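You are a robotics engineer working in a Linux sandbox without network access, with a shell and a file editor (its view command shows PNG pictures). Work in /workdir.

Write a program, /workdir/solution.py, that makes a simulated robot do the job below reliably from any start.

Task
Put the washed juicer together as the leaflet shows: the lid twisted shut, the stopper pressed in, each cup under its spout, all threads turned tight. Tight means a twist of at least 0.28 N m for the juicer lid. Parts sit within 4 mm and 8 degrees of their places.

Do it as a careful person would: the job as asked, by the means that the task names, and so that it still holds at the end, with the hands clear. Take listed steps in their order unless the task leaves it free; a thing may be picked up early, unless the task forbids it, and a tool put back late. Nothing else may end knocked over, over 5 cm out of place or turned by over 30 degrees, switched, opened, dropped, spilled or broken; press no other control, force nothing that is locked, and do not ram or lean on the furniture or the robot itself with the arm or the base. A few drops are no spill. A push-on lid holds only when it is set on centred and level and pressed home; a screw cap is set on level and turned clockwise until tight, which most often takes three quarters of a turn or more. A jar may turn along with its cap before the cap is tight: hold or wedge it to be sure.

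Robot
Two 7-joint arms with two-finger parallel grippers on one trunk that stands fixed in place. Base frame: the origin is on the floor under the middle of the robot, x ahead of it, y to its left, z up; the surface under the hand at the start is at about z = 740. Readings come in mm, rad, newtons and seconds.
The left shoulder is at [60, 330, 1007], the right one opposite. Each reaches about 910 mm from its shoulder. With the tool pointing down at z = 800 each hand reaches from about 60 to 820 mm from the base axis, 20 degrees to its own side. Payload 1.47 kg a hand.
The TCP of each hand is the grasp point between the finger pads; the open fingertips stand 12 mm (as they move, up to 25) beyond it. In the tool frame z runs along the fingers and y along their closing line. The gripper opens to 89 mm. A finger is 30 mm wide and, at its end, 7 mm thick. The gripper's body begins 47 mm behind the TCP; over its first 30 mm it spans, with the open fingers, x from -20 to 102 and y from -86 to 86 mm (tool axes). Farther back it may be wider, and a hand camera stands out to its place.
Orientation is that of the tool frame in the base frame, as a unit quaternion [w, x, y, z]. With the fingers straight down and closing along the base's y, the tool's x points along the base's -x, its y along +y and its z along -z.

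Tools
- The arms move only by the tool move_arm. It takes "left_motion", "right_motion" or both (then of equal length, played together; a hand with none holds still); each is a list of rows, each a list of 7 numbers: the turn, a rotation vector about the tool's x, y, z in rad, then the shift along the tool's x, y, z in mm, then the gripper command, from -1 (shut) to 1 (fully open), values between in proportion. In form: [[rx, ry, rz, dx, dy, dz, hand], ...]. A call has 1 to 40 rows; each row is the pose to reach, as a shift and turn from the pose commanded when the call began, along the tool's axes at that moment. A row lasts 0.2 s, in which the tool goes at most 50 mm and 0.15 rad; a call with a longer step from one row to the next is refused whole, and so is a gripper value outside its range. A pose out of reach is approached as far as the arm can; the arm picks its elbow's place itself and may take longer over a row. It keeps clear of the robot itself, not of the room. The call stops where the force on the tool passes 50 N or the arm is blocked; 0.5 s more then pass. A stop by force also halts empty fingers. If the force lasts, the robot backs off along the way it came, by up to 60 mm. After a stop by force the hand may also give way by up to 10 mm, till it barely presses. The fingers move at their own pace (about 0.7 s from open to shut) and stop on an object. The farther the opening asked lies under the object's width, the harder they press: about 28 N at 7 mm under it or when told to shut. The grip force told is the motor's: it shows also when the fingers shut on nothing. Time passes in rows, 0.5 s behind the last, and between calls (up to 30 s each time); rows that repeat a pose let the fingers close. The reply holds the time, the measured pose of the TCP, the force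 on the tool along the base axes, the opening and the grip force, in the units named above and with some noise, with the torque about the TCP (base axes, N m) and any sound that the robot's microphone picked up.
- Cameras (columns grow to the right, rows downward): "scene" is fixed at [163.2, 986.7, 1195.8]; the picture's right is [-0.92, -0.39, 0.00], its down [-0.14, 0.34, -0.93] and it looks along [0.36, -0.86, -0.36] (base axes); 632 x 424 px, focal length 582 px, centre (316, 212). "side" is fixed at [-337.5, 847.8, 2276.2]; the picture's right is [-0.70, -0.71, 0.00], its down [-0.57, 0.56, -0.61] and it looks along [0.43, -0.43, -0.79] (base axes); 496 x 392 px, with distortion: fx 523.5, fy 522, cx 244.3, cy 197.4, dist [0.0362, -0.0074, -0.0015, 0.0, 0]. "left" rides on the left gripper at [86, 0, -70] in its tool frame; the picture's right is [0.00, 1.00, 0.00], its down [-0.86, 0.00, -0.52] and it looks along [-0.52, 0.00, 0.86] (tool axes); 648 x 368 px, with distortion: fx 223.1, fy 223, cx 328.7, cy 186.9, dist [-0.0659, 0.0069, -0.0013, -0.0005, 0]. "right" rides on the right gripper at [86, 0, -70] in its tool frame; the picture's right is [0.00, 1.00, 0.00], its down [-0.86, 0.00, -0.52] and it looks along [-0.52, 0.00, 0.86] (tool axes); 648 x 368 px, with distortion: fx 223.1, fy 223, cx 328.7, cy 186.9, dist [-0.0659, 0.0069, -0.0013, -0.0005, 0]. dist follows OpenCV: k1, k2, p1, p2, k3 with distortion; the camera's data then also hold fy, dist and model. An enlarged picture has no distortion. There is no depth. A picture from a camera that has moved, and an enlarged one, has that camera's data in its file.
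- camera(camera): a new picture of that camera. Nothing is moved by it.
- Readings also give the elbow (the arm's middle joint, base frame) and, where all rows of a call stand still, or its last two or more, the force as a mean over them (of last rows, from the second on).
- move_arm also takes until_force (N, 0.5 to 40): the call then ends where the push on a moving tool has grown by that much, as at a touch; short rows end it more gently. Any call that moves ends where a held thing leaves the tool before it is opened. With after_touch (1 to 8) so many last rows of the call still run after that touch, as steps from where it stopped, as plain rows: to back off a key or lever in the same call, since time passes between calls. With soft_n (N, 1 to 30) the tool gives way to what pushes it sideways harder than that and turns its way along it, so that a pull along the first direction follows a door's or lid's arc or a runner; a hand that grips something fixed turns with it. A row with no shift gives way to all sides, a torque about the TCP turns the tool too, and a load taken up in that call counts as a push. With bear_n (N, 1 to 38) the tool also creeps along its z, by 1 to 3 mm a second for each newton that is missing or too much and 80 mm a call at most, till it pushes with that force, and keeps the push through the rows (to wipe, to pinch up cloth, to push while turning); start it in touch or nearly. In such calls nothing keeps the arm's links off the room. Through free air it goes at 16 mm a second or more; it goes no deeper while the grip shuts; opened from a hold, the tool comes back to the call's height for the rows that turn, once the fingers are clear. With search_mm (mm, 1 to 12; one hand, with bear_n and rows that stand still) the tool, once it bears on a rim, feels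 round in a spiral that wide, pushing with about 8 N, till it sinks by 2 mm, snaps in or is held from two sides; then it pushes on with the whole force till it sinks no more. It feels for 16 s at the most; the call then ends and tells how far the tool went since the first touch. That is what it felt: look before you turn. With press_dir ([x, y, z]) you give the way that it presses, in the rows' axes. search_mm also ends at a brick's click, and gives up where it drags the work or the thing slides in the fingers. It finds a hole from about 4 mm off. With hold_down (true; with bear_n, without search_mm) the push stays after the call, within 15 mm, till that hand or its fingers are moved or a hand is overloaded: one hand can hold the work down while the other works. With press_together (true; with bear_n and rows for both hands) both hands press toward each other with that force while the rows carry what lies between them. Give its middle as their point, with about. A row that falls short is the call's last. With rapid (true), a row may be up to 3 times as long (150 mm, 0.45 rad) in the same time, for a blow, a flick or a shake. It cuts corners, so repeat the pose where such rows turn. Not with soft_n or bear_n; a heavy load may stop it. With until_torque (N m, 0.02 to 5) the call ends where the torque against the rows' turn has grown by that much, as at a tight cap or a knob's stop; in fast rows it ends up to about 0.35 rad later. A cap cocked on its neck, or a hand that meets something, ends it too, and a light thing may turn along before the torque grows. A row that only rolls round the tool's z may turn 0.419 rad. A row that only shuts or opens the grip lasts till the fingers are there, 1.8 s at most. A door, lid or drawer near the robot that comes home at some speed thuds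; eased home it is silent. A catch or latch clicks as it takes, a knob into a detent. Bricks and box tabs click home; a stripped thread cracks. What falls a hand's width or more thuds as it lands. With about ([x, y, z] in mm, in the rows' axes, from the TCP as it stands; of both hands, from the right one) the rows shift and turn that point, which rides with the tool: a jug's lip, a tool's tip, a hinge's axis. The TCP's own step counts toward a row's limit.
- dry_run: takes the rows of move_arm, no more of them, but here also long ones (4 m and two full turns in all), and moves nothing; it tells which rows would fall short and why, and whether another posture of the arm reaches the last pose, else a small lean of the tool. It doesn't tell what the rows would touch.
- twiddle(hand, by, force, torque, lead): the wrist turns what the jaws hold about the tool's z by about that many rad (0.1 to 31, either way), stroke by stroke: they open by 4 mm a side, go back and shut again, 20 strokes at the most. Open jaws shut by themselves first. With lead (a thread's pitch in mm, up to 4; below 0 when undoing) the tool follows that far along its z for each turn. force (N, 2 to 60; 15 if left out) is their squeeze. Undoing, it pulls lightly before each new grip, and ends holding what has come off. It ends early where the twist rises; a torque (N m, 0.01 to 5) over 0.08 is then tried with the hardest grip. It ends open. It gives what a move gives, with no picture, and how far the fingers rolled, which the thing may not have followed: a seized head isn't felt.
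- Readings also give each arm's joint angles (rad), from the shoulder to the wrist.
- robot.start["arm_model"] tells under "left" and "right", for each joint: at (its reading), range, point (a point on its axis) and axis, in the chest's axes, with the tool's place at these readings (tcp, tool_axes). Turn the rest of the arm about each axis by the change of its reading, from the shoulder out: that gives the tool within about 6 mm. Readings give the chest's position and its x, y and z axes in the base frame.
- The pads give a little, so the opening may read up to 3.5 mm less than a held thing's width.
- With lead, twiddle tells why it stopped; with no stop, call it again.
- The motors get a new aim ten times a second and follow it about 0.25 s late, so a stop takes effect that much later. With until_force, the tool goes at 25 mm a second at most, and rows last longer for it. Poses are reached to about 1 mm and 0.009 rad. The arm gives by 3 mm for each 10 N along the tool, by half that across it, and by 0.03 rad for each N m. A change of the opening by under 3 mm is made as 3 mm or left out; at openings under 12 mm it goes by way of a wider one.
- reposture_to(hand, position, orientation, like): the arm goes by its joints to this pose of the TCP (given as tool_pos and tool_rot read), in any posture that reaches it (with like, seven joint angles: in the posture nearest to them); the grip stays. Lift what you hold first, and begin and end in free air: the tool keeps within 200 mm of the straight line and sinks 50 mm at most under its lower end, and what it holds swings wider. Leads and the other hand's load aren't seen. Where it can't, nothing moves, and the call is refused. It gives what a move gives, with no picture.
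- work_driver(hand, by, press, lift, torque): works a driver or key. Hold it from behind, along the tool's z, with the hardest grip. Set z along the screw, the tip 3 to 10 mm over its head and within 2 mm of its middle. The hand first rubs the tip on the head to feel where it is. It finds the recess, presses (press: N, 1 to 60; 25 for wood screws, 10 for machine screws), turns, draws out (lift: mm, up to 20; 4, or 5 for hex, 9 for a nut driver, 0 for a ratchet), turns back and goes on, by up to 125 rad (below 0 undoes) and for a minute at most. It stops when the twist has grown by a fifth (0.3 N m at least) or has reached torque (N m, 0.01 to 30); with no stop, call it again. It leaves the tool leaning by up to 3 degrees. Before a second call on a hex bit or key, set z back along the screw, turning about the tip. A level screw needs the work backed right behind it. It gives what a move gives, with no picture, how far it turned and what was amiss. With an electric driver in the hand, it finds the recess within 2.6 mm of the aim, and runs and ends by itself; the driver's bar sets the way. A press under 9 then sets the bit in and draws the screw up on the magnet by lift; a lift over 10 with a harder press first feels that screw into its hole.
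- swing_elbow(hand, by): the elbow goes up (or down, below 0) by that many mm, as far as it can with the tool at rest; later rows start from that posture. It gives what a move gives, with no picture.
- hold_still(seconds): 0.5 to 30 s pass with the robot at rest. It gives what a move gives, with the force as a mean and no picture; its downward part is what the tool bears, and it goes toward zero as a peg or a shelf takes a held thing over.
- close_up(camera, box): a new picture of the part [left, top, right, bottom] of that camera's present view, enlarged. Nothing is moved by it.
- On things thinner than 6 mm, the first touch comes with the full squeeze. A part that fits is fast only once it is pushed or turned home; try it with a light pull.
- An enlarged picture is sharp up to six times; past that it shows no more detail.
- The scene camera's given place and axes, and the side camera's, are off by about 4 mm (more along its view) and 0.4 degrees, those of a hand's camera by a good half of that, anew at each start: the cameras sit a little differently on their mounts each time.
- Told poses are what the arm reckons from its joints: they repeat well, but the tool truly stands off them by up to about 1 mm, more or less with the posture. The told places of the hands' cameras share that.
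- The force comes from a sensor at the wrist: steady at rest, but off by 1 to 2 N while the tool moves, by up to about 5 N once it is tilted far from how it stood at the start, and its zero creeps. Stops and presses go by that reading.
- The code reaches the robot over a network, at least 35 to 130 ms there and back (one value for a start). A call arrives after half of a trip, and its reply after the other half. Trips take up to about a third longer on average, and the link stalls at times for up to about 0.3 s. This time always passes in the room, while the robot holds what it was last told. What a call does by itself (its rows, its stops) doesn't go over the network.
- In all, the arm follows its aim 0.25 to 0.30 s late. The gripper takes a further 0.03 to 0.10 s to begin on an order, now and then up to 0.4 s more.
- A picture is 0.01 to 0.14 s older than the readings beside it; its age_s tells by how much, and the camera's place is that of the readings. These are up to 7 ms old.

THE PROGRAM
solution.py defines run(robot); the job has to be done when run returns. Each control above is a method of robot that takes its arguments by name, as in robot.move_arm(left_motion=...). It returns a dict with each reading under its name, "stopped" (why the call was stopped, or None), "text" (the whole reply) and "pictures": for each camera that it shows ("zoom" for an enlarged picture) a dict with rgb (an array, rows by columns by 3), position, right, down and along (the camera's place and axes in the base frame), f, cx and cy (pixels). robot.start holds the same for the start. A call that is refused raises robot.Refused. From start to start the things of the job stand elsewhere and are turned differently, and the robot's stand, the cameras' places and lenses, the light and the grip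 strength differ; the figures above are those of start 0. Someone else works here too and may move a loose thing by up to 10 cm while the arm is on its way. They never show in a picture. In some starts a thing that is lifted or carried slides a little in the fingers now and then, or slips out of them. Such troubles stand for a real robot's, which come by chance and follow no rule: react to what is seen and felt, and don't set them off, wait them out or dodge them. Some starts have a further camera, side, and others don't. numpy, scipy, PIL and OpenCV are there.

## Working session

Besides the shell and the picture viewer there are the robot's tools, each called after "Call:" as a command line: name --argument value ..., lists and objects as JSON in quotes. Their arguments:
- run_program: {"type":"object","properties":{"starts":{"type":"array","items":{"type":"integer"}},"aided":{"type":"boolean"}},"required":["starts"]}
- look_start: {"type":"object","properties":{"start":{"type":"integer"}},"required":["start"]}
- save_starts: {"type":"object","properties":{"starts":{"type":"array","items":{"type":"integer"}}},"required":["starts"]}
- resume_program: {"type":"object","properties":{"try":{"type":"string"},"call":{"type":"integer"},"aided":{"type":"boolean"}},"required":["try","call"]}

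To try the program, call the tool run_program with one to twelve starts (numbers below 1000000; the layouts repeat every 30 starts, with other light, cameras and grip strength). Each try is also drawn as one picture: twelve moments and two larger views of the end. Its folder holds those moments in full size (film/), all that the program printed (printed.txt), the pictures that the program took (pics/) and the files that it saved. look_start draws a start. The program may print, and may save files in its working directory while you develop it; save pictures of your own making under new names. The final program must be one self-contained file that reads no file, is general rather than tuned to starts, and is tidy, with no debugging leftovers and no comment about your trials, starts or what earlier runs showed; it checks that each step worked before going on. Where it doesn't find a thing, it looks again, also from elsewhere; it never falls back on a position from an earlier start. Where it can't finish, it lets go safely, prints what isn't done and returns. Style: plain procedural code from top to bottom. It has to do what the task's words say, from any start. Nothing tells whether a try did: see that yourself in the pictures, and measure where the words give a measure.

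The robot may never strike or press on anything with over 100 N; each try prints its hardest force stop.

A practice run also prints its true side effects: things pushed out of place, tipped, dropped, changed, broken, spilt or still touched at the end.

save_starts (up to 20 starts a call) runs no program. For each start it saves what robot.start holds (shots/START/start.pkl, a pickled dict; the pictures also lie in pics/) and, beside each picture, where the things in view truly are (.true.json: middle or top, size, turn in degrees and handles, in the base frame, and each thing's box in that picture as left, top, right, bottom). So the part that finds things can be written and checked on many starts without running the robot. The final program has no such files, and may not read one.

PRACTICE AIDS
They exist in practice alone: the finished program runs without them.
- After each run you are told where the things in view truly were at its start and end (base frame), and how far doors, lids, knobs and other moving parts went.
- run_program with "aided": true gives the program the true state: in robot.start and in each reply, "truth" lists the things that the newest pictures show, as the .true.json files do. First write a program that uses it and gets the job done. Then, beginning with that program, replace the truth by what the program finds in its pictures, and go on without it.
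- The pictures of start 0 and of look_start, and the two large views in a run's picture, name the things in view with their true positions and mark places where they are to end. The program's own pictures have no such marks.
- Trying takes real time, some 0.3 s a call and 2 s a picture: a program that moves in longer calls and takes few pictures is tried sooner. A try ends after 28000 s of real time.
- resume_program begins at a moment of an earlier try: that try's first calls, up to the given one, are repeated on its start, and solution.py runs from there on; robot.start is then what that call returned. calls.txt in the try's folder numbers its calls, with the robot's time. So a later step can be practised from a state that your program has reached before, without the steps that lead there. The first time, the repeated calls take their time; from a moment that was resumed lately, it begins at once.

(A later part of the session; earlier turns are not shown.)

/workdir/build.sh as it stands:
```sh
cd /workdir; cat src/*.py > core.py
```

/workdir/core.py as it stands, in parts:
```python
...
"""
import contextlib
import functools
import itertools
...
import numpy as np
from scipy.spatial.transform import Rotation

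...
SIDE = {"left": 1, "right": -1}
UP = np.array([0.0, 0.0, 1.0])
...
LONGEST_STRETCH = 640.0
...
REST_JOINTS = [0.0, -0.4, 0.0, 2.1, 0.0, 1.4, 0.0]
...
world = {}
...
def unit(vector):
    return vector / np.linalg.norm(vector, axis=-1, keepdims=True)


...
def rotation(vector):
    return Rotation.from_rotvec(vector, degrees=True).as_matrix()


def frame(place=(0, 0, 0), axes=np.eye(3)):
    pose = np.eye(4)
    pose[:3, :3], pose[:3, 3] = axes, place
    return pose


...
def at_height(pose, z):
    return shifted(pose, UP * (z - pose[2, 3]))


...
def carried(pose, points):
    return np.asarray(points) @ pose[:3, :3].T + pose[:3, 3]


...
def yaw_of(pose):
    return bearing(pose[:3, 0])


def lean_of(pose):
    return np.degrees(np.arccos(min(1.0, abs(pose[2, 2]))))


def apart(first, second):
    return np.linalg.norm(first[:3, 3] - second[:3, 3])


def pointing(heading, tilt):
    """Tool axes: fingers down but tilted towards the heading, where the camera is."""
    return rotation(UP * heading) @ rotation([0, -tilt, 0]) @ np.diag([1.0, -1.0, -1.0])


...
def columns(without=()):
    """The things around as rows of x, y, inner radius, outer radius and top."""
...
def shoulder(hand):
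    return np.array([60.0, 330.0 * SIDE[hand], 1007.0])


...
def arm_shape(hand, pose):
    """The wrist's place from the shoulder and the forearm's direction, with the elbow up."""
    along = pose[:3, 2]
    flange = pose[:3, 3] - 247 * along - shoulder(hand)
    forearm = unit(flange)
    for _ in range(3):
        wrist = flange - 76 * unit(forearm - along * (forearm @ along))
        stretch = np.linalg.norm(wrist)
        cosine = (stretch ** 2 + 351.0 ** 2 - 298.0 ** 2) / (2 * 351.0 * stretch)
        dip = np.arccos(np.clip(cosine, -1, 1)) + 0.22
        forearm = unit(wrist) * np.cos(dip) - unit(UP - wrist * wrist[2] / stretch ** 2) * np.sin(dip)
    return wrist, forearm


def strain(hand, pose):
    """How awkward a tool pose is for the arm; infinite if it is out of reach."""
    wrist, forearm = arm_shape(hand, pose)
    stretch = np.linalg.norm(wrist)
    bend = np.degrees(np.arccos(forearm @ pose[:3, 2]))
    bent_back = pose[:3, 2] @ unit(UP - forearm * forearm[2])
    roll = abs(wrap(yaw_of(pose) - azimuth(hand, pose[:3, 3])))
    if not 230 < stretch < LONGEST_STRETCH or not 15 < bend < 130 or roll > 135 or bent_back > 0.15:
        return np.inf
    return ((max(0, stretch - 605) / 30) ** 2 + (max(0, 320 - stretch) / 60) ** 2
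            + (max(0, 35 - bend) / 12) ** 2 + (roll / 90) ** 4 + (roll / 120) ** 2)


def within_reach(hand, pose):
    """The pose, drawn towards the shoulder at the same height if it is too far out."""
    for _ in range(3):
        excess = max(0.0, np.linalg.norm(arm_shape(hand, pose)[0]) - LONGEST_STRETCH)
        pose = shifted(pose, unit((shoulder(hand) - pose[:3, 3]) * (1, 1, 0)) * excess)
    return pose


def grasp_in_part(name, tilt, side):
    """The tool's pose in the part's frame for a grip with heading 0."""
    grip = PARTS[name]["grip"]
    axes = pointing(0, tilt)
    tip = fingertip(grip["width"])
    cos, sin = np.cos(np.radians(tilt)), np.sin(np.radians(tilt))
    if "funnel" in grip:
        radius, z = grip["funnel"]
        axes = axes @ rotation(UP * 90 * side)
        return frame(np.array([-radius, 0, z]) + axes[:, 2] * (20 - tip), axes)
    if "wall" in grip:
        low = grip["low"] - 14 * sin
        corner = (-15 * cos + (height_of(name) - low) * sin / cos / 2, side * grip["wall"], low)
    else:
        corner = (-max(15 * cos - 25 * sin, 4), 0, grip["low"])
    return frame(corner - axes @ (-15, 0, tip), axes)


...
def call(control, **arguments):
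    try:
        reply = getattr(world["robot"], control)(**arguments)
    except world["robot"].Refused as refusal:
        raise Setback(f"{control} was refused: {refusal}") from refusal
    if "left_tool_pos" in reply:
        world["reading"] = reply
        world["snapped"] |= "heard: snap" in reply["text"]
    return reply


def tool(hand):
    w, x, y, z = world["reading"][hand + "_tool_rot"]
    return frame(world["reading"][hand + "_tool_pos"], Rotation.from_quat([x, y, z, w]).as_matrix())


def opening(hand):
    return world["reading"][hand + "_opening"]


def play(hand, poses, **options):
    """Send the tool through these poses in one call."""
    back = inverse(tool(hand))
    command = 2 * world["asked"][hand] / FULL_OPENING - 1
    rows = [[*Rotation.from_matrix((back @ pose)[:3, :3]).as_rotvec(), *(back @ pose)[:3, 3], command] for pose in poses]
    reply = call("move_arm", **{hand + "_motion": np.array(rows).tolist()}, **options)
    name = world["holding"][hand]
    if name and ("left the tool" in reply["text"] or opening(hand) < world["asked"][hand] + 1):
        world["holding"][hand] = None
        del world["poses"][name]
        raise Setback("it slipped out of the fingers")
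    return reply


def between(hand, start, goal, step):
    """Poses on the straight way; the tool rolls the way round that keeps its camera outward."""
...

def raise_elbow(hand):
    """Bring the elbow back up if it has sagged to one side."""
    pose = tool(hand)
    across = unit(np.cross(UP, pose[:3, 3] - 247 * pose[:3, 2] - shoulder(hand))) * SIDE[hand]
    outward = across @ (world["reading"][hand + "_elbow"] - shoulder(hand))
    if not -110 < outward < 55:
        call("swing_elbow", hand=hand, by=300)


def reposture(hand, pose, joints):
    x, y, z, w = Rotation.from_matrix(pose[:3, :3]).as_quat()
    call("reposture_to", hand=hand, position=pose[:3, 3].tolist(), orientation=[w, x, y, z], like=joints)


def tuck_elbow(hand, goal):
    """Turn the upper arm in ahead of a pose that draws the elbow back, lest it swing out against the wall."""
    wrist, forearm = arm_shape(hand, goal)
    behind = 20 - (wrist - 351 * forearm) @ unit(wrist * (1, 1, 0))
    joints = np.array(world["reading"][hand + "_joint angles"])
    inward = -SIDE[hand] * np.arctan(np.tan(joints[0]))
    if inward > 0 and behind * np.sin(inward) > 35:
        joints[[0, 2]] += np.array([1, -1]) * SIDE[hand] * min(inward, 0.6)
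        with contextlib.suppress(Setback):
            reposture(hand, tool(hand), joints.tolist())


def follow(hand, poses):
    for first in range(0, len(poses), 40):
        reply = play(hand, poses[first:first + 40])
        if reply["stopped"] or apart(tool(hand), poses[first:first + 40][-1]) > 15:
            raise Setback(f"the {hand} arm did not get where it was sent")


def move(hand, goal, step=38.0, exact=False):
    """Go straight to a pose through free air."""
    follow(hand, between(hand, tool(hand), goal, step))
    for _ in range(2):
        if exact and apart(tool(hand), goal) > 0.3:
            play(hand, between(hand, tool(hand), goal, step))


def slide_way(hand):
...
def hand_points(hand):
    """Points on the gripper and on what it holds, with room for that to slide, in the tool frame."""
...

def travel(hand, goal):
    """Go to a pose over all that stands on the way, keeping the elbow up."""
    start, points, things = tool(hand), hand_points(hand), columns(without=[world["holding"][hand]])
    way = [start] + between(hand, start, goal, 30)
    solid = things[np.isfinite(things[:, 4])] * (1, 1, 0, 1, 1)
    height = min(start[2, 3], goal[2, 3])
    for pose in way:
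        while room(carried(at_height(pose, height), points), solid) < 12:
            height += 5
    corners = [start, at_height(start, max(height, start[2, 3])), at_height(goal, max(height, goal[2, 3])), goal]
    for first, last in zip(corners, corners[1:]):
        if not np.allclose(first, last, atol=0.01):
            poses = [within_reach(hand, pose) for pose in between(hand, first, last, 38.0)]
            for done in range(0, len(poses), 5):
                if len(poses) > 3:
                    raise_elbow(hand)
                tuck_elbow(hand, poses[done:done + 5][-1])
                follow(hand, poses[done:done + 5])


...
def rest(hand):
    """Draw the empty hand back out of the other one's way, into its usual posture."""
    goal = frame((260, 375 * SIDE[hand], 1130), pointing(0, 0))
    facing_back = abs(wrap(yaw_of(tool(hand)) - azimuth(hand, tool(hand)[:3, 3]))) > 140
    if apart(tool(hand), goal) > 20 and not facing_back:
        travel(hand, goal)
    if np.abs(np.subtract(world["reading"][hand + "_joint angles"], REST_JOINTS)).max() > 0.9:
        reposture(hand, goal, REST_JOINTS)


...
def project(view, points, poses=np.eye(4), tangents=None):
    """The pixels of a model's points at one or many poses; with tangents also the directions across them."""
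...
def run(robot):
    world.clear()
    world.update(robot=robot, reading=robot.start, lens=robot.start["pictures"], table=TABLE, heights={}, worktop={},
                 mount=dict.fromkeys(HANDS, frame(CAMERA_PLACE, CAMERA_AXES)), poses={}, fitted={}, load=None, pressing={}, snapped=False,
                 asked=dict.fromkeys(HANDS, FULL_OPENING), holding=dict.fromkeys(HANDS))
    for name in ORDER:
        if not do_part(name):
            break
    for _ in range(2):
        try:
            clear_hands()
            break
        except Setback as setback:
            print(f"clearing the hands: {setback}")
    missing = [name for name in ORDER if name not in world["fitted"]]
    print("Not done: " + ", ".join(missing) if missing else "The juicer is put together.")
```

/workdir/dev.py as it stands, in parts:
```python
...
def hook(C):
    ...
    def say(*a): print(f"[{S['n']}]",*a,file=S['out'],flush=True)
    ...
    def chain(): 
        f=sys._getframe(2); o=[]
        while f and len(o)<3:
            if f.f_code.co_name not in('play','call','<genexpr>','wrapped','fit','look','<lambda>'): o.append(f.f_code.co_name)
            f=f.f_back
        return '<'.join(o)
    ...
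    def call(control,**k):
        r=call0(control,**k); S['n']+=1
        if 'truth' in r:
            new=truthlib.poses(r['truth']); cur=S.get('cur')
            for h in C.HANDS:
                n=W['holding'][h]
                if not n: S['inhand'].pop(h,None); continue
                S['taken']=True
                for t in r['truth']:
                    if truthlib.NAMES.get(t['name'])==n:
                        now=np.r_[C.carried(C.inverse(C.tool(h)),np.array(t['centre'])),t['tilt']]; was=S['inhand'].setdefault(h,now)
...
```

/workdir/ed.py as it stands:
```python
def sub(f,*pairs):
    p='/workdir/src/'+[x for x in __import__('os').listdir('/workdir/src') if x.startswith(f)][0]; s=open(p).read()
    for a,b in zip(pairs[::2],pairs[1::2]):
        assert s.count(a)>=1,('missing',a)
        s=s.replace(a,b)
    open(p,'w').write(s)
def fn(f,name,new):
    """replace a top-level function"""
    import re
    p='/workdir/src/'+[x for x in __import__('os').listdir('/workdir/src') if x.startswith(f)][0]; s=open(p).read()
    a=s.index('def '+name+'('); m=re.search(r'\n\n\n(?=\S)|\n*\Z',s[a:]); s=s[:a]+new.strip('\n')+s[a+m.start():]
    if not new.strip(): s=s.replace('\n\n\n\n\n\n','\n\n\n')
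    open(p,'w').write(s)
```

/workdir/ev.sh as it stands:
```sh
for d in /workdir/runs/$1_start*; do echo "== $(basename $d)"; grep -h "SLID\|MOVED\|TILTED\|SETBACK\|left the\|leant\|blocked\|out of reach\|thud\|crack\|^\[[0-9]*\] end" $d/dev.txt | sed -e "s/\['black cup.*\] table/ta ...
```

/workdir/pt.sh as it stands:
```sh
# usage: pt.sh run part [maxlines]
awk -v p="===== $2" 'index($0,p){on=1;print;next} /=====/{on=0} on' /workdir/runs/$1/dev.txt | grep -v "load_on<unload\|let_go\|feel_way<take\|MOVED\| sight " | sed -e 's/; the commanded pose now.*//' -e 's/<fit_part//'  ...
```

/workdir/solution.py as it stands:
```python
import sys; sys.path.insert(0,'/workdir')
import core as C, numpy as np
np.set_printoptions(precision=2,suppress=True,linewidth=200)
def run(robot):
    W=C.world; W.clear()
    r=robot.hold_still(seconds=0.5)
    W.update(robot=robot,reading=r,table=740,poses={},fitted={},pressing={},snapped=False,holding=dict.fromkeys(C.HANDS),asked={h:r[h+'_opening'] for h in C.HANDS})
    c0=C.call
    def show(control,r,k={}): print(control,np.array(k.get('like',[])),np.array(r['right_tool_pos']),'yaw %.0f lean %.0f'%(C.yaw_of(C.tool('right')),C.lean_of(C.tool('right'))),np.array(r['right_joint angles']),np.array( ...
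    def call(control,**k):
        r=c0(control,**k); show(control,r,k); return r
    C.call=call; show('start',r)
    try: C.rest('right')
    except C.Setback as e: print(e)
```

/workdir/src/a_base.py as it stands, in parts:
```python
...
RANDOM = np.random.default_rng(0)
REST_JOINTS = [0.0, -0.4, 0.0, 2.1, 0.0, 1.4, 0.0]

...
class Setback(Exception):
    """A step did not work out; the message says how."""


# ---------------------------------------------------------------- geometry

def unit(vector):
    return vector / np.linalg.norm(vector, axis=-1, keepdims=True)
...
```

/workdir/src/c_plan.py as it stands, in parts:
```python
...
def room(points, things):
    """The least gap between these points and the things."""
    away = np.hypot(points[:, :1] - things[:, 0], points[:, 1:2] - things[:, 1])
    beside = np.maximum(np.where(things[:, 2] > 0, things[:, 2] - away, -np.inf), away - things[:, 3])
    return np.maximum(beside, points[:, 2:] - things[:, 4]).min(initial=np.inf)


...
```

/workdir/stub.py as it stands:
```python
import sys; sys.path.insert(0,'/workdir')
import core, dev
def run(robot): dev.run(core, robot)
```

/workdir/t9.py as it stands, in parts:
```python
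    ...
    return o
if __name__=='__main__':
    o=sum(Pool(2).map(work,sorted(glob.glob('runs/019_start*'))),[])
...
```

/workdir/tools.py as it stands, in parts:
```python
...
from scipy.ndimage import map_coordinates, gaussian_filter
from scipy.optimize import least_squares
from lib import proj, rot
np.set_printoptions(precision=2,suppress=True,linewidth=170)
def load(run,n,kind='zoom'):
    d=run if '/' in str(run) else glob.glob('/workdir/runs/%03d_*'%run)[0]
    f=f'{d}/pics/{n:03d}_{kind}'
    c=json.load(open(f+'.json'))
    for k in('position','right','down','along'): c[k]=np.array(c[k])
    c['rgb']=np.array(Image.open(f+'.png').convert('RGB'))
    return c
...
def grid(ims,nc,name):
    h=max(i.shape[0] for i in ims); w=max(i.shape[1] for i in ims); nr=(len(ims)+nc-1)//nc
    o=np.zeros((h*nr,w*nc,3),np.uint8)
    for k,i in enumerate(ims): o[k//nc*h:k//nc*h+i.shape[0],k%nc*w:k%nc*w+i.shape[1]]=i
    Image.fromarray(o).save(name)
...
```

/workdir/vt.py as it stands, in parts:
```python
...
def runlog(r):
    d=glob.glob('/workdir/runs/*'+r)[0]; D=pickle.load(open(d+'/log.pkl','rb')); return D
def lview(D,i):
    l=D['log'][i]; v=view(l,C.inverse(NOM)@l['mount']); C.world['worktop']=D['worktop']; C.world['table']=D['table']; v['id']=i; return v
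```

```bash
cd /workdir; cat > e2.py <<'EOF'
from ed import *
sub('a','import contextlib\n','','from scipy.spatial.transform','from scipy.optimize import least_squares\nfrom scipy.spatial.transform')
sub('c','''    """The wrist's place from the shoulder and the forearm's direction, with the elbow up."""''','''    """The distance from shoulder to wrist and the forearm's direction, with the elbow up."""''',
'    return wrist, forearm\n','    return stretch, forearm\n',
'''    wrist, forearm = arm_shape(hand, pose)
    stretch = np.linalg.norm(wrist)
''','''    stretch, forearm = arm_shape(hand, pose)
''','max(0.0, np.linalg.norm(arm_shape(hand, pose)[0]) - LONGEST_STRETCH)','max(0.0, arm_shape(hand, pose)[0] - LONGEST_STRETCH)',
'''def grasp_in_part(''','''def arm_places(hand, joints):
    """The tool's pose and the elbow's place at these joint angles."""
    arm, poses = world["arms"][hand], [frame(UP * shoulder(hand)[2])]
    turns = rotation(np.degrees(joints - arm["at"])[:, None] * arm["axis"])
    for point, turn in zip(np.array(arm["point"]), turns):
        poses.append(poses[-1] @ frame(point - turn @ point, turn))
    return poses[-1] @ frame(arm["tcp"], np.transpose(arm["tool_axes"])), carried(poses[3], arm["point"][3])


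def posture(hand, pose, joints):
    """Joint angles near these that reach the pose with the elbow up and not out towards a wall."""
    def misfit(trial):
        reached, elbow = arm_places(hand, trial)
        outward = SIDE[hand] * (elbow - shoulder(hand))[1]
        return np.r_[(reached - pose)[:3].ravel() * np.tile((40, 40, 40, 0.3), 3), trial - joints,
                     trial[[0, 2, 4]] * (0.2, 0.9, 0.2), max(0, outward - 10) / 25]

    low, high = np.transpose(world["arms"][hand]["range"])
    return least_squares(misfit, np.clip(joints, low + 0.1, high - 0.1), bounds=(low + 0.05, high - 0.05), xtol=1e-3).x


def grasp_in_part(''')
fn('d','raise_elbow',''); fn('d','tuck_elbow','')
EOF
python e2.py; sh build.sh; cat > t10.py <<'EOF'
import core as C, numpy as np, pickle, sys, glob, time
np.set_printoptions(precision=2,suppress=True,linewidth=170)
st=pickle.load(open('shots/0/start.pkl','rb')); C.world['arms']=st['arm_model']
print(set(tuple(np.round(pickle.load(open(f,'rb'))['chest position'])) for f in glob.glob('shots/*/start.pkl')))
rows=[]; t0=time.time()
for run in sys.argv[1:]:
    D=pickle.load(open(f'runs/{run}/log.pkl','rb'))
    for h in C.HANDS:
        rest=C.frame((260,375*C.SIDE[h],1130),C.pointing(0,0))
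        q=C.posture(h,rest,np.array(C.REST_JOINTS)); T=rest
        for L in D['log']:
            G=L['tool'][h]
            if C.apart(G,T)<40: continue
            z=max(G[2,3],T[2,3]); cs=[T,C.at_height(T,z),C.at_height(G,z),G]
            for a,b in zip(cs,cs[1:]):
                if np.allclose(a,b): continue
                P=[C.within_reach(h,p) for p in C.between(h,a,b,38.)]
                for k in range(0,len(P),4):
                    p=P[k:k+4][-1]; q1=C.posture(h,p,q); A=C.arm_places(h,q)[0]; B,e=C.arm_places(h,q1); M,em=C.arm_places(h,(q+q1)/2)
                    dev=M[:3,3]-(A+B)[:3,3]/2; tl=np.degrees(np.arccos(np.clip(M[:3,2]@C.unit((A+B)[:3,2]),-1,1)))
                    rows.append([np.linalg.norm(dev),dev[2],tl,C.SIDE[h]*max(e[1],em[1],key=lambda y:y*C.SIDE[h]),C.apart(B,p),np.abs(q1-q).max(),e[2],*q1,*p[:3,3],C.yaw_of(p),C.lean_of(p)]); q=q1
            T=G
R=np.array(rows); print(len(R),(time.time()-t0)/len(R))
for i,n in enumerate('dev devz tilt elbowy err dq elbowz q1 q2 q3 q4 q5 q6 q7'.split()): print(n,np.percentile(R[:,i],[0,1,10,50,90,99,100]))
print(R[np.argsort(-R[:,0])[:5]])
EOF
python t10.py 024_start22 020_start12 020_start19 020_start17
```

```text
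{(np.float64(-0.0), np.float64(0.0), np.float64(1007.0))}
965 0.016481031407964045
dev [ 0.    0.01  0.38  4.19  8.81 12.97 16.26]
devz [-9.35 -4.12 -0.72  0.28  5.18  9.97 13.22]
tilt [0.   0.   0.   0.08 0.69 1.43 4.74]
elbowy [103.85 176.14 226.87 320.64 341.13 348.4  355.61]
err [0.   0.   0.01 0.02 0.06 0.15 0.23]
dq [0.   0.02 0.1  0.31 0.5  0.72 0.83]
elbowz [1122.98 1171.35 1214.46 1279.43 1303.16 1304.62 1304.69]
q1 [-0.33 -0.23 -0.02  0.25  0.63  0.87  1.1 ]
q2 [-1.05 -1.05 -0.78  0.03  0.61  0.81  0.99]
q3 [-0.5  -0.32 -0.09  0.03  0.14  0.3   0.38]
q4 [0.73 0.74 1.09 1.87 2.33 2.61 2.7 ]
q5 [-0.82 -0.52 -0.1  -0.01  0.15  0.77  0.87]
q6 [0.41 0.48 0.8  1.27 1.69 1.78 1.87]
q7 [-1.69 -1.43 -0.67  0.    0.57  1.44  1.49]
[[  16.26   -9.35    4.74  325.31    0.02    0.63 1291.45    0.05    0.12    0.01    2.21    0.61    0.9    -0.64  514.43 -220.3   877.8    15.41   26.78]
 [  15.87   13.22    0.39  308.29    0.08    0.83 1302.15    0.64   -0.05   -0.03    1.64   -0.11    1.49    1.09  463.79   83.09 1131.4    27.33    6.93]
 [  14.66   11.76    0.34  298.97    0.08    0.82 1299.17    0.58    0.01   -0.01    1.55   -0.      1.57    0.57  458.49  -70.89 1131.3     0.38    0.1 ]
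 [  14.36   12.8     0.99  293.55    0.11    0.68 1261.36    0.5     0.37    0.18    1.11   -0.24    1.65    1.4   546.7   -31.2  1130.3   -43.29   10.01]
 [  13.89   -7.97    4.71  320.38    0.05    0.73 1303.68    0.66   -0.12    0.37    2.47   -0.54    0.9     0.64  323.63  -50.89  878.     43.7    26.26]]
```

```bash
cd /workdir; cat > e2.py <<'EOF'
from ed import *
sub('a','''    """A step did not work out; the message says how."""
''','''    """A step did not work out; the message says how."""


class Refusal(Setback):
    """The robot refused a call, and nothing has moved."""
''')
sub('d','raise Setback(f"{control} was refused','raise Refusal(f"{control} was refused',
'''def play(hand, poses, **options):''','''def check_hold(hand, reply):
    name = world["holding"][hand]
    if name and ("left the tool" in reply["text"] or opening(hand) < world["asked"][hand] + 1):
        world["holding"][hand] = None
        del world["poses"][name]
        raise Setback("it slipped out of the fingers")
    return reply


def check_arrival(hand, reply, goal):
    if reply["stopped"] or apart(tool(hand), goal) > 15:
        raise Setback(f"the {hand} arm did not get where it was sent")


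def play(hand, poses, **options):''',
'''    reply = call("move_arm", **{hand + "_motion": np.array(rows).tolist()}, **options)
    name = world["holding"][hand]
    if name and ("left the tool" in reply["text"] or opening(hand) < world["asked"][hand] + 1):
        world["holding"][hand] = None
        del world["poses"][name]
        raise Setback("it slipped out of the fingers")
    return reply
''','''    return check_hold(hand, call("move_arm", **{hand + "_motion": np.array(rows).tolist()}, **options))
''',
'''def opening(hand):''','''def joints_of(hand):
    return np.array(world["reading"][hand + "_joint angles"])


def opening(hand):''')
fn('d','reposture','''
def reposture(hand, goal, joints):
    x, y, z, w = Rotation.from_matrix(goal[:3, :3]).as_quat()
    reply = call("reposture_to", hand=hand, position=goal[:3, 3].tolist(), orientation=[w, x, y, z], like=joints.tolist())
    check_arrival(hand, check_hold(hand, reply), goal)
''')
fn('d','follow','''
def follow(hand, poses):
    for first in range(0, len(poses), 40):
        piece = poses[first:first + 40]
        check_arrival(hand, play(hand, piece), piece[-1])


def follow_by_joints(hand, poses):
    """Follow poses in short joint moves; on a long way the elbow would otherwise wander off to the side."""
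    for piece in np.array_split(poses, (len(poses) + 3) // 4):
        try:
            reposture(hand, piece[-1], posture(hand, piece[-1], joints_of(hand)))
        except Refusal:
            follow(hand, piece)
''')
fn('d','travel','''
def travel(hand, goal):
    """Go to a pose over all that stands on the way."""
    start, points, things = tool(hand), hand_points(hand), columns(without=[world["holding"][hand]])
    solid = things[np.isfinite(things[:, 4])] * (1, 1, 0, 1, 1)
    height = min(start[2, 3], goal[2, 3])
    for pose in [start] + between(hand, start, goal, 30):
        while room(carried(at_height(pose, height), points), solid) < 14:
            height += 5
    corners = [start, at_height(start, max(height, start[2, 3])), at_height(goal, max(height, goal[2, 3])), goal]
    for leg, (first, last) in enumerate(itertools.pairwise(corners)):
        poses = [within_reach(hand, pose) for pose in between(hand, first, last, 38.0)]
        if leg == 1 and len(poses) > 2:
            follow_by_joints(hand, poses)
        elif not np.allclose(first, last, atol=0.01):
            follow(hand, poses)
''')
sub('d','''np.abs(np.subtract(world["reading"][hand + "_joint angles"], REST_JOINTS)).max() > 0.9''','np.abs(joints_of(hand) - REST_JOINTS).max() > 0.9')
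sub('a','REST_JOINTS = [0.0, -0.4, 0.0, 2.1, 0.0, 1.4, 0.0]','REST_JOINTS = np.array([0.0, -0.8, 0.0, 2.2, 0.0, 1.7, 0.0])')
sub('g','lens=robot.start["pictures"],','lens=robot.start["pictures"], arms=robot.start["arm_model"],\n                ')
EOF
python e2.py; sh build.sh; python -c "import core"; python - <<'EOF'
s=open('/workdir/dev.py').read()
s=s.replace("        r=call0(control,**k); S['n']+=1\n","""        try: r=call0(control,**k)
        except C.Refusal as e: say('REFUSED',chain(),str(e)[:200]); raise
        S['n']+=1
        if control=='reposture_to':
            h=k['hand']; d=np.abs(np.array(r[h+'_joint angles'])-k['like']).max(); txt=[l[:200] for l in r['text'].split('\\n') if any(w in l for w in('stopped','heard','reach','left the','leant','short','block'))]
            if d>0.1 or txt: say('POSTURE',chain(),h,'off %.2f'%d,txt)
""")
open('/workdir/dev.py','w').write(s)
EOF
sed -i 's/SLID\\|/SLID\\|REFUSED\\|POSTURE\\|/' ev.sh; cp stub.py solution.py
```

```text
(no output)
```

Call:
run_program --starts '[22,28]' --aided true

```text
start 22: the program ran to its end; ended at 714 s after 561 calls; force stops 0; side effects: none; picture: runs/026_start22/film.png
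truly, at the start (base frame, mm): juicer motor middle [492.0, 162.0, 825.0], turned -86.0 degrees; black pulp cup middle [338.0, 383.0, 794.0], turned -90.0 degrees; white juice cup middle [336.0, -250.0, 794.0], turned -90.0 degrees; juicing bowl middle [550.0, 475.0, 777.0], turned -90.0 degrees; orange shaft seal middle [456.0, -55.0, 748.0], turned -90.0 degrees; white wiper cage middle [558.0, -82.0, 776.0], turned -90.0 degrees; juicer strainer middle [561.0, -230.0, 782.0], turned -90.0 degrees; brown auger middle [436.0, 405.0, 784.0], turned -90.0 degrees; black hopper middle [355.0, -80.0, 765.0], turned -90.0 degrees; red pusher middle [440.0, -250.0, 790.0], turned -90.0 degrees; orange pulp gate middle [413.0, -177.0, 762.0], turned -90.0 degrees; juicer lid middle [368.0, 538.0, 798.0], turned -90.0 degrees; orange juice stopper middle [446.0, -120.0, 757.0], turned -90.0 degrees; green tray middle [458.0, -155.0, 748.0], turned -90.0 degrees
truly, at the end (base frame, mm): juicer motor middle [492.0, 162.0, 825.0], turned -86.0 degrees; black pulp cup middle [485.0, 265.0, 800.0], turned -56.0 degrees; white juice cup middle [500.0, 58.0, 800.0], turned 46.0 degrees; juicing bowl middle [493.0, 162.0, 898.0], turned -84.0 degrees; orange shaft seal middle [492.0, 162.0, 881.0], turned -41.0 degrees; white wiper cage middle [494.0, 163.0, 909.0], turned -86.0 degrees; juicer strainer middle [566.0, -274.0, 787.0], turned -88.0 degrees; brown auger middle [436.0, 405.0, 784.0], turned -90.0 degrees; black hopper middle [355.0, -80.0, 765.0], turned -90.0 degrees; red pusher middle [440.0, -250.0, 790.0], turned -90.0 degrees; orange pulp gate middle [483.0, 261.0, 907.0], turned -85.0 degrees; juicer lid middle [368.0, 538.0, 798.0], turned -90.0 degrees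; orange juice stopper middle [503.0, 65.0, 905.0], turned -86.0 degrees; tea towel middle [50.0, -525.0, 999.0], its own corners [[266.0, -519.0, 847.0], [-153.0, -513.0, 833.0], [-162.0, -532.0, 852.0], [245.0, -541.0, 835.0]], 6% lying open; blue tray middle [458.0, 475.0, 746.0], turned -90.0 degrees
strainer: it slipped out of the fingers
strainer: the strainer is not where it was
strainer: the strainer is not where it was
strainer: the strainer is not where it was
strainer: the strainer is not where it was
strainer: the strainer is not where it was
Not done: strainer, auger, lid, hopper, pusher

start 28: the program ran to its end; ended at 969 s after 707 calls; force stops 0; side effects: none; picture: runs/026_start28/film.png
truly, at the start (base frame, mm): juicer motor middle [641.0, 169.0, 825.0], turned -84.0 degrees; black pulp cup middle [488.0, 383.0, 794.0], turned -90.0 degrees; white juice cup middle [486.0, -250.0, 794.0], turned -90.0 degrees; juicing bowl middle [700.0, 475.0, 777.0], turned -90.0 degrees; orange shaft seal middle [606.0, -55.0, 748.0], turned -90.0 degrees; white wiper cage middle [708.0, -82.0, 776.0], turned -90.0 degrees; juicer strainer middle [711.0, -230.0, 782.0], turned -90.0 degrees; brown auger middle [586.0, 405.0, 784.0], turned -90.0 degrees; black hopper middle [505.0, -80.0, 765.0], turned -90.0 degrees; red pusher middle [590.0, -250.0, 790.0], turned -90.0 degrees; orange pulp gate middle [563.0, -177.0, 762.0], turned -90.0 degrees; juicer lid middle [518.0, 538.0, 798.0], turned -90.0 degrees; orange juice stopper middle [596.0, -120.0, 757.0], turned -90.0 degrees; green tray middle [608.0, -155.0, 748.0], turned -90.0 degrees
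truly, at the end (base frame, mm): juicer motor middle [641.0, 169.0, 825.0], turned -84.0 degrees; black pulp cup middle [630.0, 272.0, 800.0], turned -162.0 degrees; white juice cup middle [653.0, 65.0, 800.0], turned 5.0 degrees; juicing bowl middle [642.0, 168.0, 898.0], turned -84.0 degrees; orange shaft seal middle [642.0, 169.0, 881.0], turned -60.0 degrees; white wiper cage middle [642.0, 167.0, 909.0], turned -83.0 degrees; juicer strainer middle [642.0, 167.0, 915.0], turned -113.0 degrees; brown auger middle [641.0, 168.0, 927.0], turned -85.0 degrees; black hopper middle [642.0, 169.0, 1034.0], turned -129.0 degrees; red pusher middle [641.0, 169.0, 1024.0], turned -54.0 degrees; orange pulp gate middle [630.0, 267.0, 907.0], turned -85.0 degrees; juicer lid middle [642.0, 168.0, 975.0], turned 61.0 degrees; orange juice stopper middle [653.0, 71.0, 905.0], turned -39.0 degrees; tea towel middle [200.0, -525.0, 999.0], its own corners [[416.0, -519.0, 847.0], [-3.0, -513.0, 833.0], [-12.0, -532.0, 852.0], [395.0, -541.0, 835.0]], 6% lying open
black cup: the black cup is not where it was
The juicer is put together.
```

```bash
cd /workdir; sh ev.sh 026 230; sh pt.sh 026_start22 strainer 12; grep -n "" runs/026_start22/calls.txt | sed -n '385,402p' | awk '{printf "%s %s %s; ",$1,$2,$4}'; cat tools.py vt.py | head -70
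```

```text
== 026_start22
[1] POSTURE reposture<rest<clear_hands left off 0.10 []
[29] POSTURE reposture<follow_by_joints<travel left off 0.11 []
[168] POSTURE reposture<follow_by_joints<travel left off 0.12 []
[197] POSTURE reposture<follow_by_joints<travel right off 0.10 []
[301] POSTURE reposture<follow_by_joints<travel left off 0.16 []
[317] SLID gate tool frame [0.1 0.3 3.7 0. ] base [ 0.8 -0.3 -3.6] z 971.0 follow<travel<fit_part
[415] SLID strainer tool frame [  7.   48.7 167.8  14. ] base [   6.1  -48.1 -168. ] z 788.0 follow<travel<insert
[415] TILTED {'name': 'juicer strainer', 'centre': [566.0, -279.0, 788.0], 'size': [96.0, 96.0, 76.0], 'yaw': -87.0, 'tilt': 14, 'foot_top_z': [739.0, 838.0]}
[415] follow<travel<insert right {} foot 917.7 F [-0.2  0.2 -0.4] Tz 0.01 op 0.0 stopped in row 4 (right hand): the held thing left the tool
[415] SETBACK strainer it slipped out of the fingers
[416] TILTED {'name': 'juicer strainer', 'centre': [566.0, -278.0, 788.0], 'size': [96.0, 96.0, 76.0], 'yaw': -87.0, 'tilt': 15, 'foot_top_z': [739.0, 838.0]}
[443] SETBACK strainer the strainer is not where it was
[445] TILTED {'name': 'juicer strainer', 'centre': [566.0, -275.0, 788.0], 'size': [96.0, 96.0, 76.0], 'yaw': -87.0, 'tilt': 13, 'foot_top_z': [739.0, 836.0]}
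[472] SETBACK strainer the strainer is not where it was
[501] SETBACK strainer the strainer is not where it was
[529] SETBACK strainer the strainer is not where it was
[556] SETBACK strainer the strainer is not where it was
[561] end table 739.571948351561 elbow {'left': (353.0, 157), 'right': (345.0, 296)}
== 026_start28
[1] POSTURE reposture<rest<clear_hands left off 0.10 []
[72] MOVED black cup [18. 33.  0.] to [506. 416. 744.] tilt 0 last seen at call 71 during black cup reposture<follow_by_joints<travel
[73] MOVED black cup [10. 18.  0.] to [516. 434. 744.] tilt 0 last seen at call 72 during black cup sight<take<fit_part
[73] SETBACK black cup the black cup is not where it was
[303] SLID stopper tool frame [-0.8  0.2 -3.6  1. ] base [-1.1 -1.   3.4] z 905.0 load_on<unload<insert
[640] MOVED stopper [ 5.  1. -1.] to [653.  71. 891.] tilt 1 last seen at call 639 during hopper bear<insert<fit_part
[707] end table 740.9366881300747 elbow {'left': (352.0, 533), 'right': (343.1, 450)}
[399] ===== strainer t=514
[399] plan right heading 0 tilt 0 turn 0 cost 0.5
[404] plan right heading 0 tilt 0 turn 0 cost 0.5
[408] #132 take strainer mark 0.69 chg [-0.4 0.2 0.5 0. 0. 0. ] err [-1.5 0. -0.7] yaw 0.0 lean 0.0
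[415] SLID strainer tool frame [ 7. 48.7 167.8 14. ] base [ 6.1 -48.1 -168. ] z 788.0 follow<travel<insert
[415] TILTED {name: juicer strainer, centre: [566.0, -279.0, 788.0], size: [96.0, 96.0, 76.0], yaw: -87.0, tilt: 14, foot_top_z: [739.0, 838.0]}
[415] follow<travel<insert right {} foot 917.7 F [-0.2 0.2 -0.4] Tz 0.01 op 0.0 stopped in row 4 (right: the held thing left the tool; the commanded pose is now the measu
[415] SETBACK strainer it slipped out of the fingers
[416] TILTED {name: juicer strainer, centre: [566.0, -278.0, 788.0], size: [96.0, 96.0, 76.0], yaw: -87.0, tilt: 15, foot_top_z: [739.0, 838.0]}
[435] ===== strainer t=560
[435] plan right heading 0 tilt 0 turn 0 cost 0.5
[439] plan right heading 0 tilt 0 turn 0 cost 0.5
385:385 493.5 move_arm; 386:386 494.3 move_arm; 387:387 495.1 move_arm; 388:388 496.2 hold_still; 389:389 504.8 move_arm; 390:390 505.9 move_arm; 391:391 507.0 hold_still; 392:392 507.8 move_arm; 393:393 508.9 hold_still; 394:394 509.9 move_arm; 395:395 511.5 move_arm; 396:396 512.3 move_arm; 397:397 514.2 reposture_to; 398:398 514.3 close_up; 399:399 515.0 close_up; 400:400 518.0 reposture_to; 401:401 519.1 reposture_to; 402:402 520.1 reposture_to; import numpy as np, json, cv2, glob
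from PIL import Image
from scipy.ndimage import map_coordinates, gaussian_filter
from scipy.optimize import least_squares
from lib import proj, rot
np.set_printoptions(precision=2,suppress=True,linewidth=170)
def load(run,n,kind='zoom'):
    d=run if '/' in str(run) else glob.glob('/workdir/runs/%03d_*'%run)[0]
    f=f'{d}/pics/{n:03d}_{kind}'
    c=json.load(open(f+'.json'))
    for k in('position','right','down','along'): c[k]=np.array(c[k])
    c['rgb']=np.array(Image.open(f+'.png').convert('RGB'))
    return c
def samp(img,uv):
    sh=uv.shape[:-1]; m=uv.reshape(-1,1,2).astype(np.float32)
    out=np.concatenate([cv2.remap(img,m[i:i+30000],None,cv2.INTER_LINEAR,borderMode=cv2.BORDER_REPLICATE) for i in range(0,len(m),30000)])
    return out.reshape(*sh,-1)
def prep(c,s=1.0):
    return cv2.GaussianBlur(np.sqrt(c['rgb'].astype(np.float32)+4)*16,(0,0),s)
def circ(x,y,z,r,n=120):
    a=np.arange(n)*2*np.pi/n
    return np.c_[x+r*np.cos(a),y+r*np.sin(a),np.full(n,z)]
def normals(u):
    t=np.roll(u,-1,0)-np.roll(u,1,0); t/=np.linalg.norm(t,axis=1)[:,None]; return np.c_[t[:,1],-t[:,0]]
def edges(img,u,n,w):
    s=np.arange(-w-1,w+1.01,0.5); p=samp(img,u[:,None]+n[:,None]*s[None,:,None])
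    g=np.linalg.norm(p[:,4:]-p[:,:-4],axis=2); s=s[2:-2]
    k=np.clip(g.argmax(1),1,len(s)-2); i=np.arange(len(u)); a,b,c=g[i,k-1],g[i,k],g[i,k+1]
    return s[k]+0.25*np.clip((a-c)/(a-2*b+c-1e-6),-2,2),b
def fitc(c,x,y,z,r,ws=(12,6,3,2)):
    img=prep(c); p=np.array([x,y,r],float)
    for w in ws:
        u=proj(c,circ(p[0],p[1],z,p[2])); n=normals(u); d,b=edges(img,u,n,w); e=u+n*d[:,None]
        res=least_squares(lambda q:((proj(c,circ(q[0],q[1],z,q[2]))-e)*n).sum(1),p,loss='cauchy',f_scale=max(0.4,w/6)); p=res.x
    return p,np.median(np.abs(res.fun))
def profile(c,x,y,zs,rs,pct=40):
    img=prep(c); out=np.zeros((len(zs),len(rs)))
    for i,z in enumerate(zs):
        for j,r in enumerate(rs):
            u=proj(c,circ(x,y,z,r,72)); n=normals(u)
            out[i,j]=np.percentile(np.linalg.norm(samp(img,u+n)-samp(img,u-n),axis=1),pct)
    return out
def draw(c,curves,name=None,gain=1.0,dots=True):
    im=np.clip(255*(c['rgb']/255.)**(1/gain),0,255).astype(np.uint8).copy()
    cols=[(255,255,0),(0,255,255),(255,0,255),(0,255,0),(255,255,255)]
    for k,P in enumerate(curves):
        for u in proj(c,P):
            a,b=int(round(u[0])),int(round(u[1]))
            if 0<=a<im.shape[1] and 0<=b<im.shape[0]: im[b,a]=cols[k%5]
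    if name: Image.fromarray(im).save(name)
    return im
def grid(ims,nc,name):
    h=max(i.shape[0] for i in ims); w=max(i.shape[1] for i in ims); nr=(len(ims)+nc-1)//nc
    o=np.zeros((h*nr,w*nc,3),np.uint8)
    for k,i in enumerate(ims): o[k//nc*h:k//nc*h+i.shape[0],k%nc*w:k%nc*w+i.shape[1]]=i
    Image.fromarray(o).save(name)
def corr(c,e):
    e=np.array(e,float)
    B=np.c_[c['right'],c['down'],c['along']]; d=dict(c); d['position']=c['position']+B@e[:3]; B=B@rot(e[3:]/1000)
    d['right'],d['down'],d['along']=B.T; return d
def rect(c,o,ex,ey,xr,yr,s,gain=1.6,step=10):
    xs=np.arange(xr[0],xr[1],1/s); ys=np.arange(yr[1],yr[0],-1/s)
    P=np.array(o,float)+xs[None,:,None]*np.array(ex)+ys[:,None,None]*np.array(ey)
    im=samp(c['rgb'].astype(np.float32),proj(c,P.reshape(-1,3)).reshape(len(ys),len(xs),2))
    im=np.clip(255*(im/255)**(1/gain),0,255).astype(np.uint8).copy()
    if step:
        ov=im.copy()
        for x in range(int(np.ceil(xr[0]/step))*step,int(xr[1]),step):
            a=int(round((x-xr[0])*s)); cv2.line(ov,(a,0),(a,len(ys)),(255,255,255),1); cv2.putText(im,str(x),(a+1,10),0,0.33,(255,255,0),1)
        for y in range(int(np.ceil(yr[0]/step))*step,int(yr[1]),step):
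```

```bash
cd /workdir; cat vt.py; python - <<'EOF'
import pickle,numpy as np,cv2,tools
from vt import *
ims=[]
for r in ('024_start16','024_start0','024_start12'):
    D=runlog(r); F=pickle.load(open(f'runs/{r}/falls.pkl','rb'))
    for i in F['survey'][1::2]:
        im=D['log'][i]['pic']['rgb']; ims.append(np.clip(255*(im/255.)**0.8,0,255).astype(np.uint8))
    if r.endswith('16'): print([(t['name'],t['size'],t['foot_top_z']) for L in D['log'][:4] for t in L['raw'] if 'tray' in t['name']])
print([i.shape for i in ims]); tools.grid(ims,2,'m.png')
EOF
```

```text
import pickle,glob,numpy as np,cv2,tools,core as C,time
from PIL import Image
np.set_printoptions(precision=2,suppress=True,linewidth=190)
def logs(pat='runs/01[34]_*'):
    return {f.split('/')[-2]:pickle.load(open(f,'rb')) for f in sorted(glob.glob('/workdir/'+pat+'/log.pkl'))}
from scipy.spatial.transform import Rotation as Rot
NOM=C.frame(C.CAMERA_PLACE,C.CAMERA_AXES)
def view(l,mount=None,fromtool=True):
    C.world['mount']={l['hand']:NOM if mount is None else NOM@mount}
    r={}
    for h in C.HANDS:
        T=l['tool'][h]; x,y,z,w=Rot.from_matrix(T[:3,:3]).as_quat(); r[h+'_tool_pos']=T[:3,3]; r[h+'_tool_rot']=[w,x,y,z]; r[h+'_opening']=l['opening'][h]
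    C.world['reading']=r
    v=C.make_view(l["hand"],l["pic"],l.get("dist",200)); v['rgb']=l['pic']['rgb'].astype(np.float32)
    return v
def six(T): return np.r_[T[:3,3],Rot.from_matrix(T[:3,:3]).as_rotvec(degrees=True)]
def overlay(v,model,pose,others={},gain=1.5,txt=None):
    rgb=v['rgb'] if 'rgb' in v else np.clip(v['image']**2-6,0,255)
    im=np.clip(255*(rgb/255.)**(1/gain),0,255).astype(np.uint8).copy()
    e,p=C.features(v,model,pose,others)
    if len(e):
        aim,w=C.match_edges(v,e,pose,0.8); ok=np.abs(w).sum(1)>0
        for u,o in zip(C.project(v,e[:,:3],pose),ok):
            a,b=int(round(u[0])),int(round(u[1])); im[b:b+2,a:a+2]=(0,255,0) if o else (255,0,255)
    if txt: cv2.putText(im,txt,(3,14),0,0.5,(255,255,0),1)
    return im
def setup(log):
    C.world['table']=740.
    C.world['worktop']={h:C.worktop_colour([view(l) for l in log if l['tag']=='survey' and l['hand']==h]) for h in C.HANDS}
def rectv(v,T,z,xr,yr,s,gain=1.8,step=10,cyl=None):
    xs=np.arange(xr[0],xr[1],1/s); ys=np.arange(yr[1],yr[0],-1/s)
    X,Y=np.meshgrid(xs,ys)
    if cyl: P=np.dstack([cyl*np.cos(X/cyl),cyl*np.sin(X/cyl),Y])
    else: P=np.dstack([X,Y,0*X+z])
    im=C.sample(v['rgb'],C.project(v,P,T))
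    im=np.clip(255*(im/255)**(1/gain),0,255).astype(np.uint8).copy(); ov=im.copy()
    for x in range(int(np.ceil(xr[0]/step))*step,int(xr[1]),step):
        a=int(round((x-xr[0])*s)); cv2.line(ov,(a,0),(a,len(ys)),(255,255,255),1); cv2.putText(im,str(x),(a+1,10),0,0.33,(255,255,0),1)
    for y in range(int(np.ceil(yr[0]/step))*step,int(yr[1]),step):
        b=int(round((yr[1]-y)*s)); cv2.line(ov,(0,b),(len(xs),b),(255,255,255),1); cv2.putText(im,str(y),(1,b-2),0,0.33,(255,255,0),1)
    return cv2.addWeighted(im,0.8,ov,0.2,0)
def get(L,MM,k,tag,n):
    P,log=L[k]; l=[l for l in log if l['tag']==tag][0]; M,off=MM[k,l['hand']]
    return view(l,M,True),C.shifted(P[n],off)
def runlog(r):
    d=glob.glob('/workdir/runs/*'+r)[0]; D=pickle.load(open(d+'/log.pkl','rb')); return D
def lview(D,i):
    l=D['log'][i]; v=view(l,C.inverse(NOM)@l['mount']); C.world['worktop']=D['worktop']; C.world['table']=D['table']; v['id']=i; return v
[('blue tray', [275.0, 330.0, 12.0], [740.0, 752.0]), ('blue tray', [275.0, 330.0, 12.0], [740.0, 752.0]), ('green tray', [275.0, 330.0, 16.0], [740.0, 756.0]), ('green tray', [275.0, 330.0, 16.0], [740.0, 756.0])]
[(372, 648, 3), (372, 648, 3), (372, 648, 3), (372, 648, 3), (372, 648, 3), (372, 648, 3)]
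```

View /workdir/m.png

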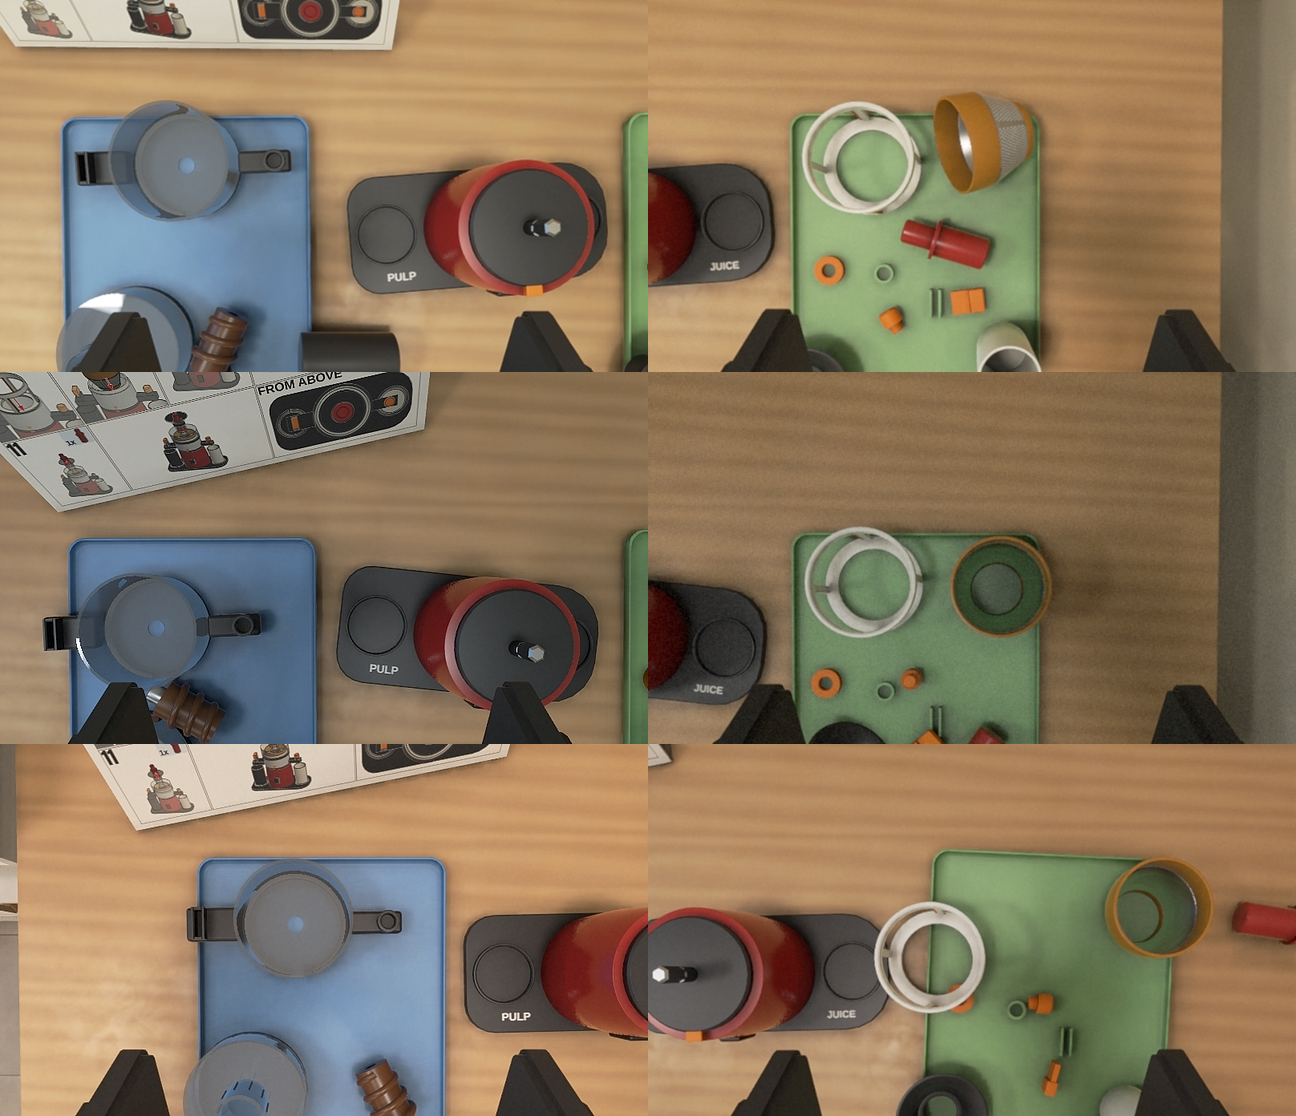

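```bash
cd /workdir; cat > fall.py <<'EOF'
from vt import *
RUNS=('024_start16','024_start0','024_start12')
def cases(runs=RUNS):
    for r in runs:
        D=runlog(r); F=pickle.load(open(f'runs/{r}/falls.pkl','rb'))
        for f in F['falls']:
            if f['truth'] and f['truth'][0]['centre'][2]>700: yield r,D,F,f,f['truth'][0]
def crop(v,c,rad,size=216,im=None):
    u=C.project(v,np.array([c],float))[0]; d=np.linalg.norm(v['camera'][:3,3]-c); s=rad*v['focal']/d
    M=np.array([[size/2/s,0,size/2-u[0]*size/2/s],[0,size/2/s,size/2-u[1]*size/2/s]])
    if im is None: im=np.clip(255*(v['rgb']/255.)**0.7,0,255).astype(np.uint8)
    return cv2.warpAffine(im,M,(size,size),flags=cv2.INTER_CUBIC)
if __name__=='__main__':
    ims=[]
    for r,D,F,f,t in cases():
        if t['tilt']>10:
            for i in f['ids'][:2]:
                im=crop(lview(D,i),t['centre'],max(t['size'])*0.7); cv2.putText(im,f"{f['name']} {t['tilt']}",(3,14),0,0.5,(255,255,0),1); ims.append(im)
    print(len(ims)); tools.grid(ims,6,'m.png')
EOF
python fall.py
```

```text
34
```

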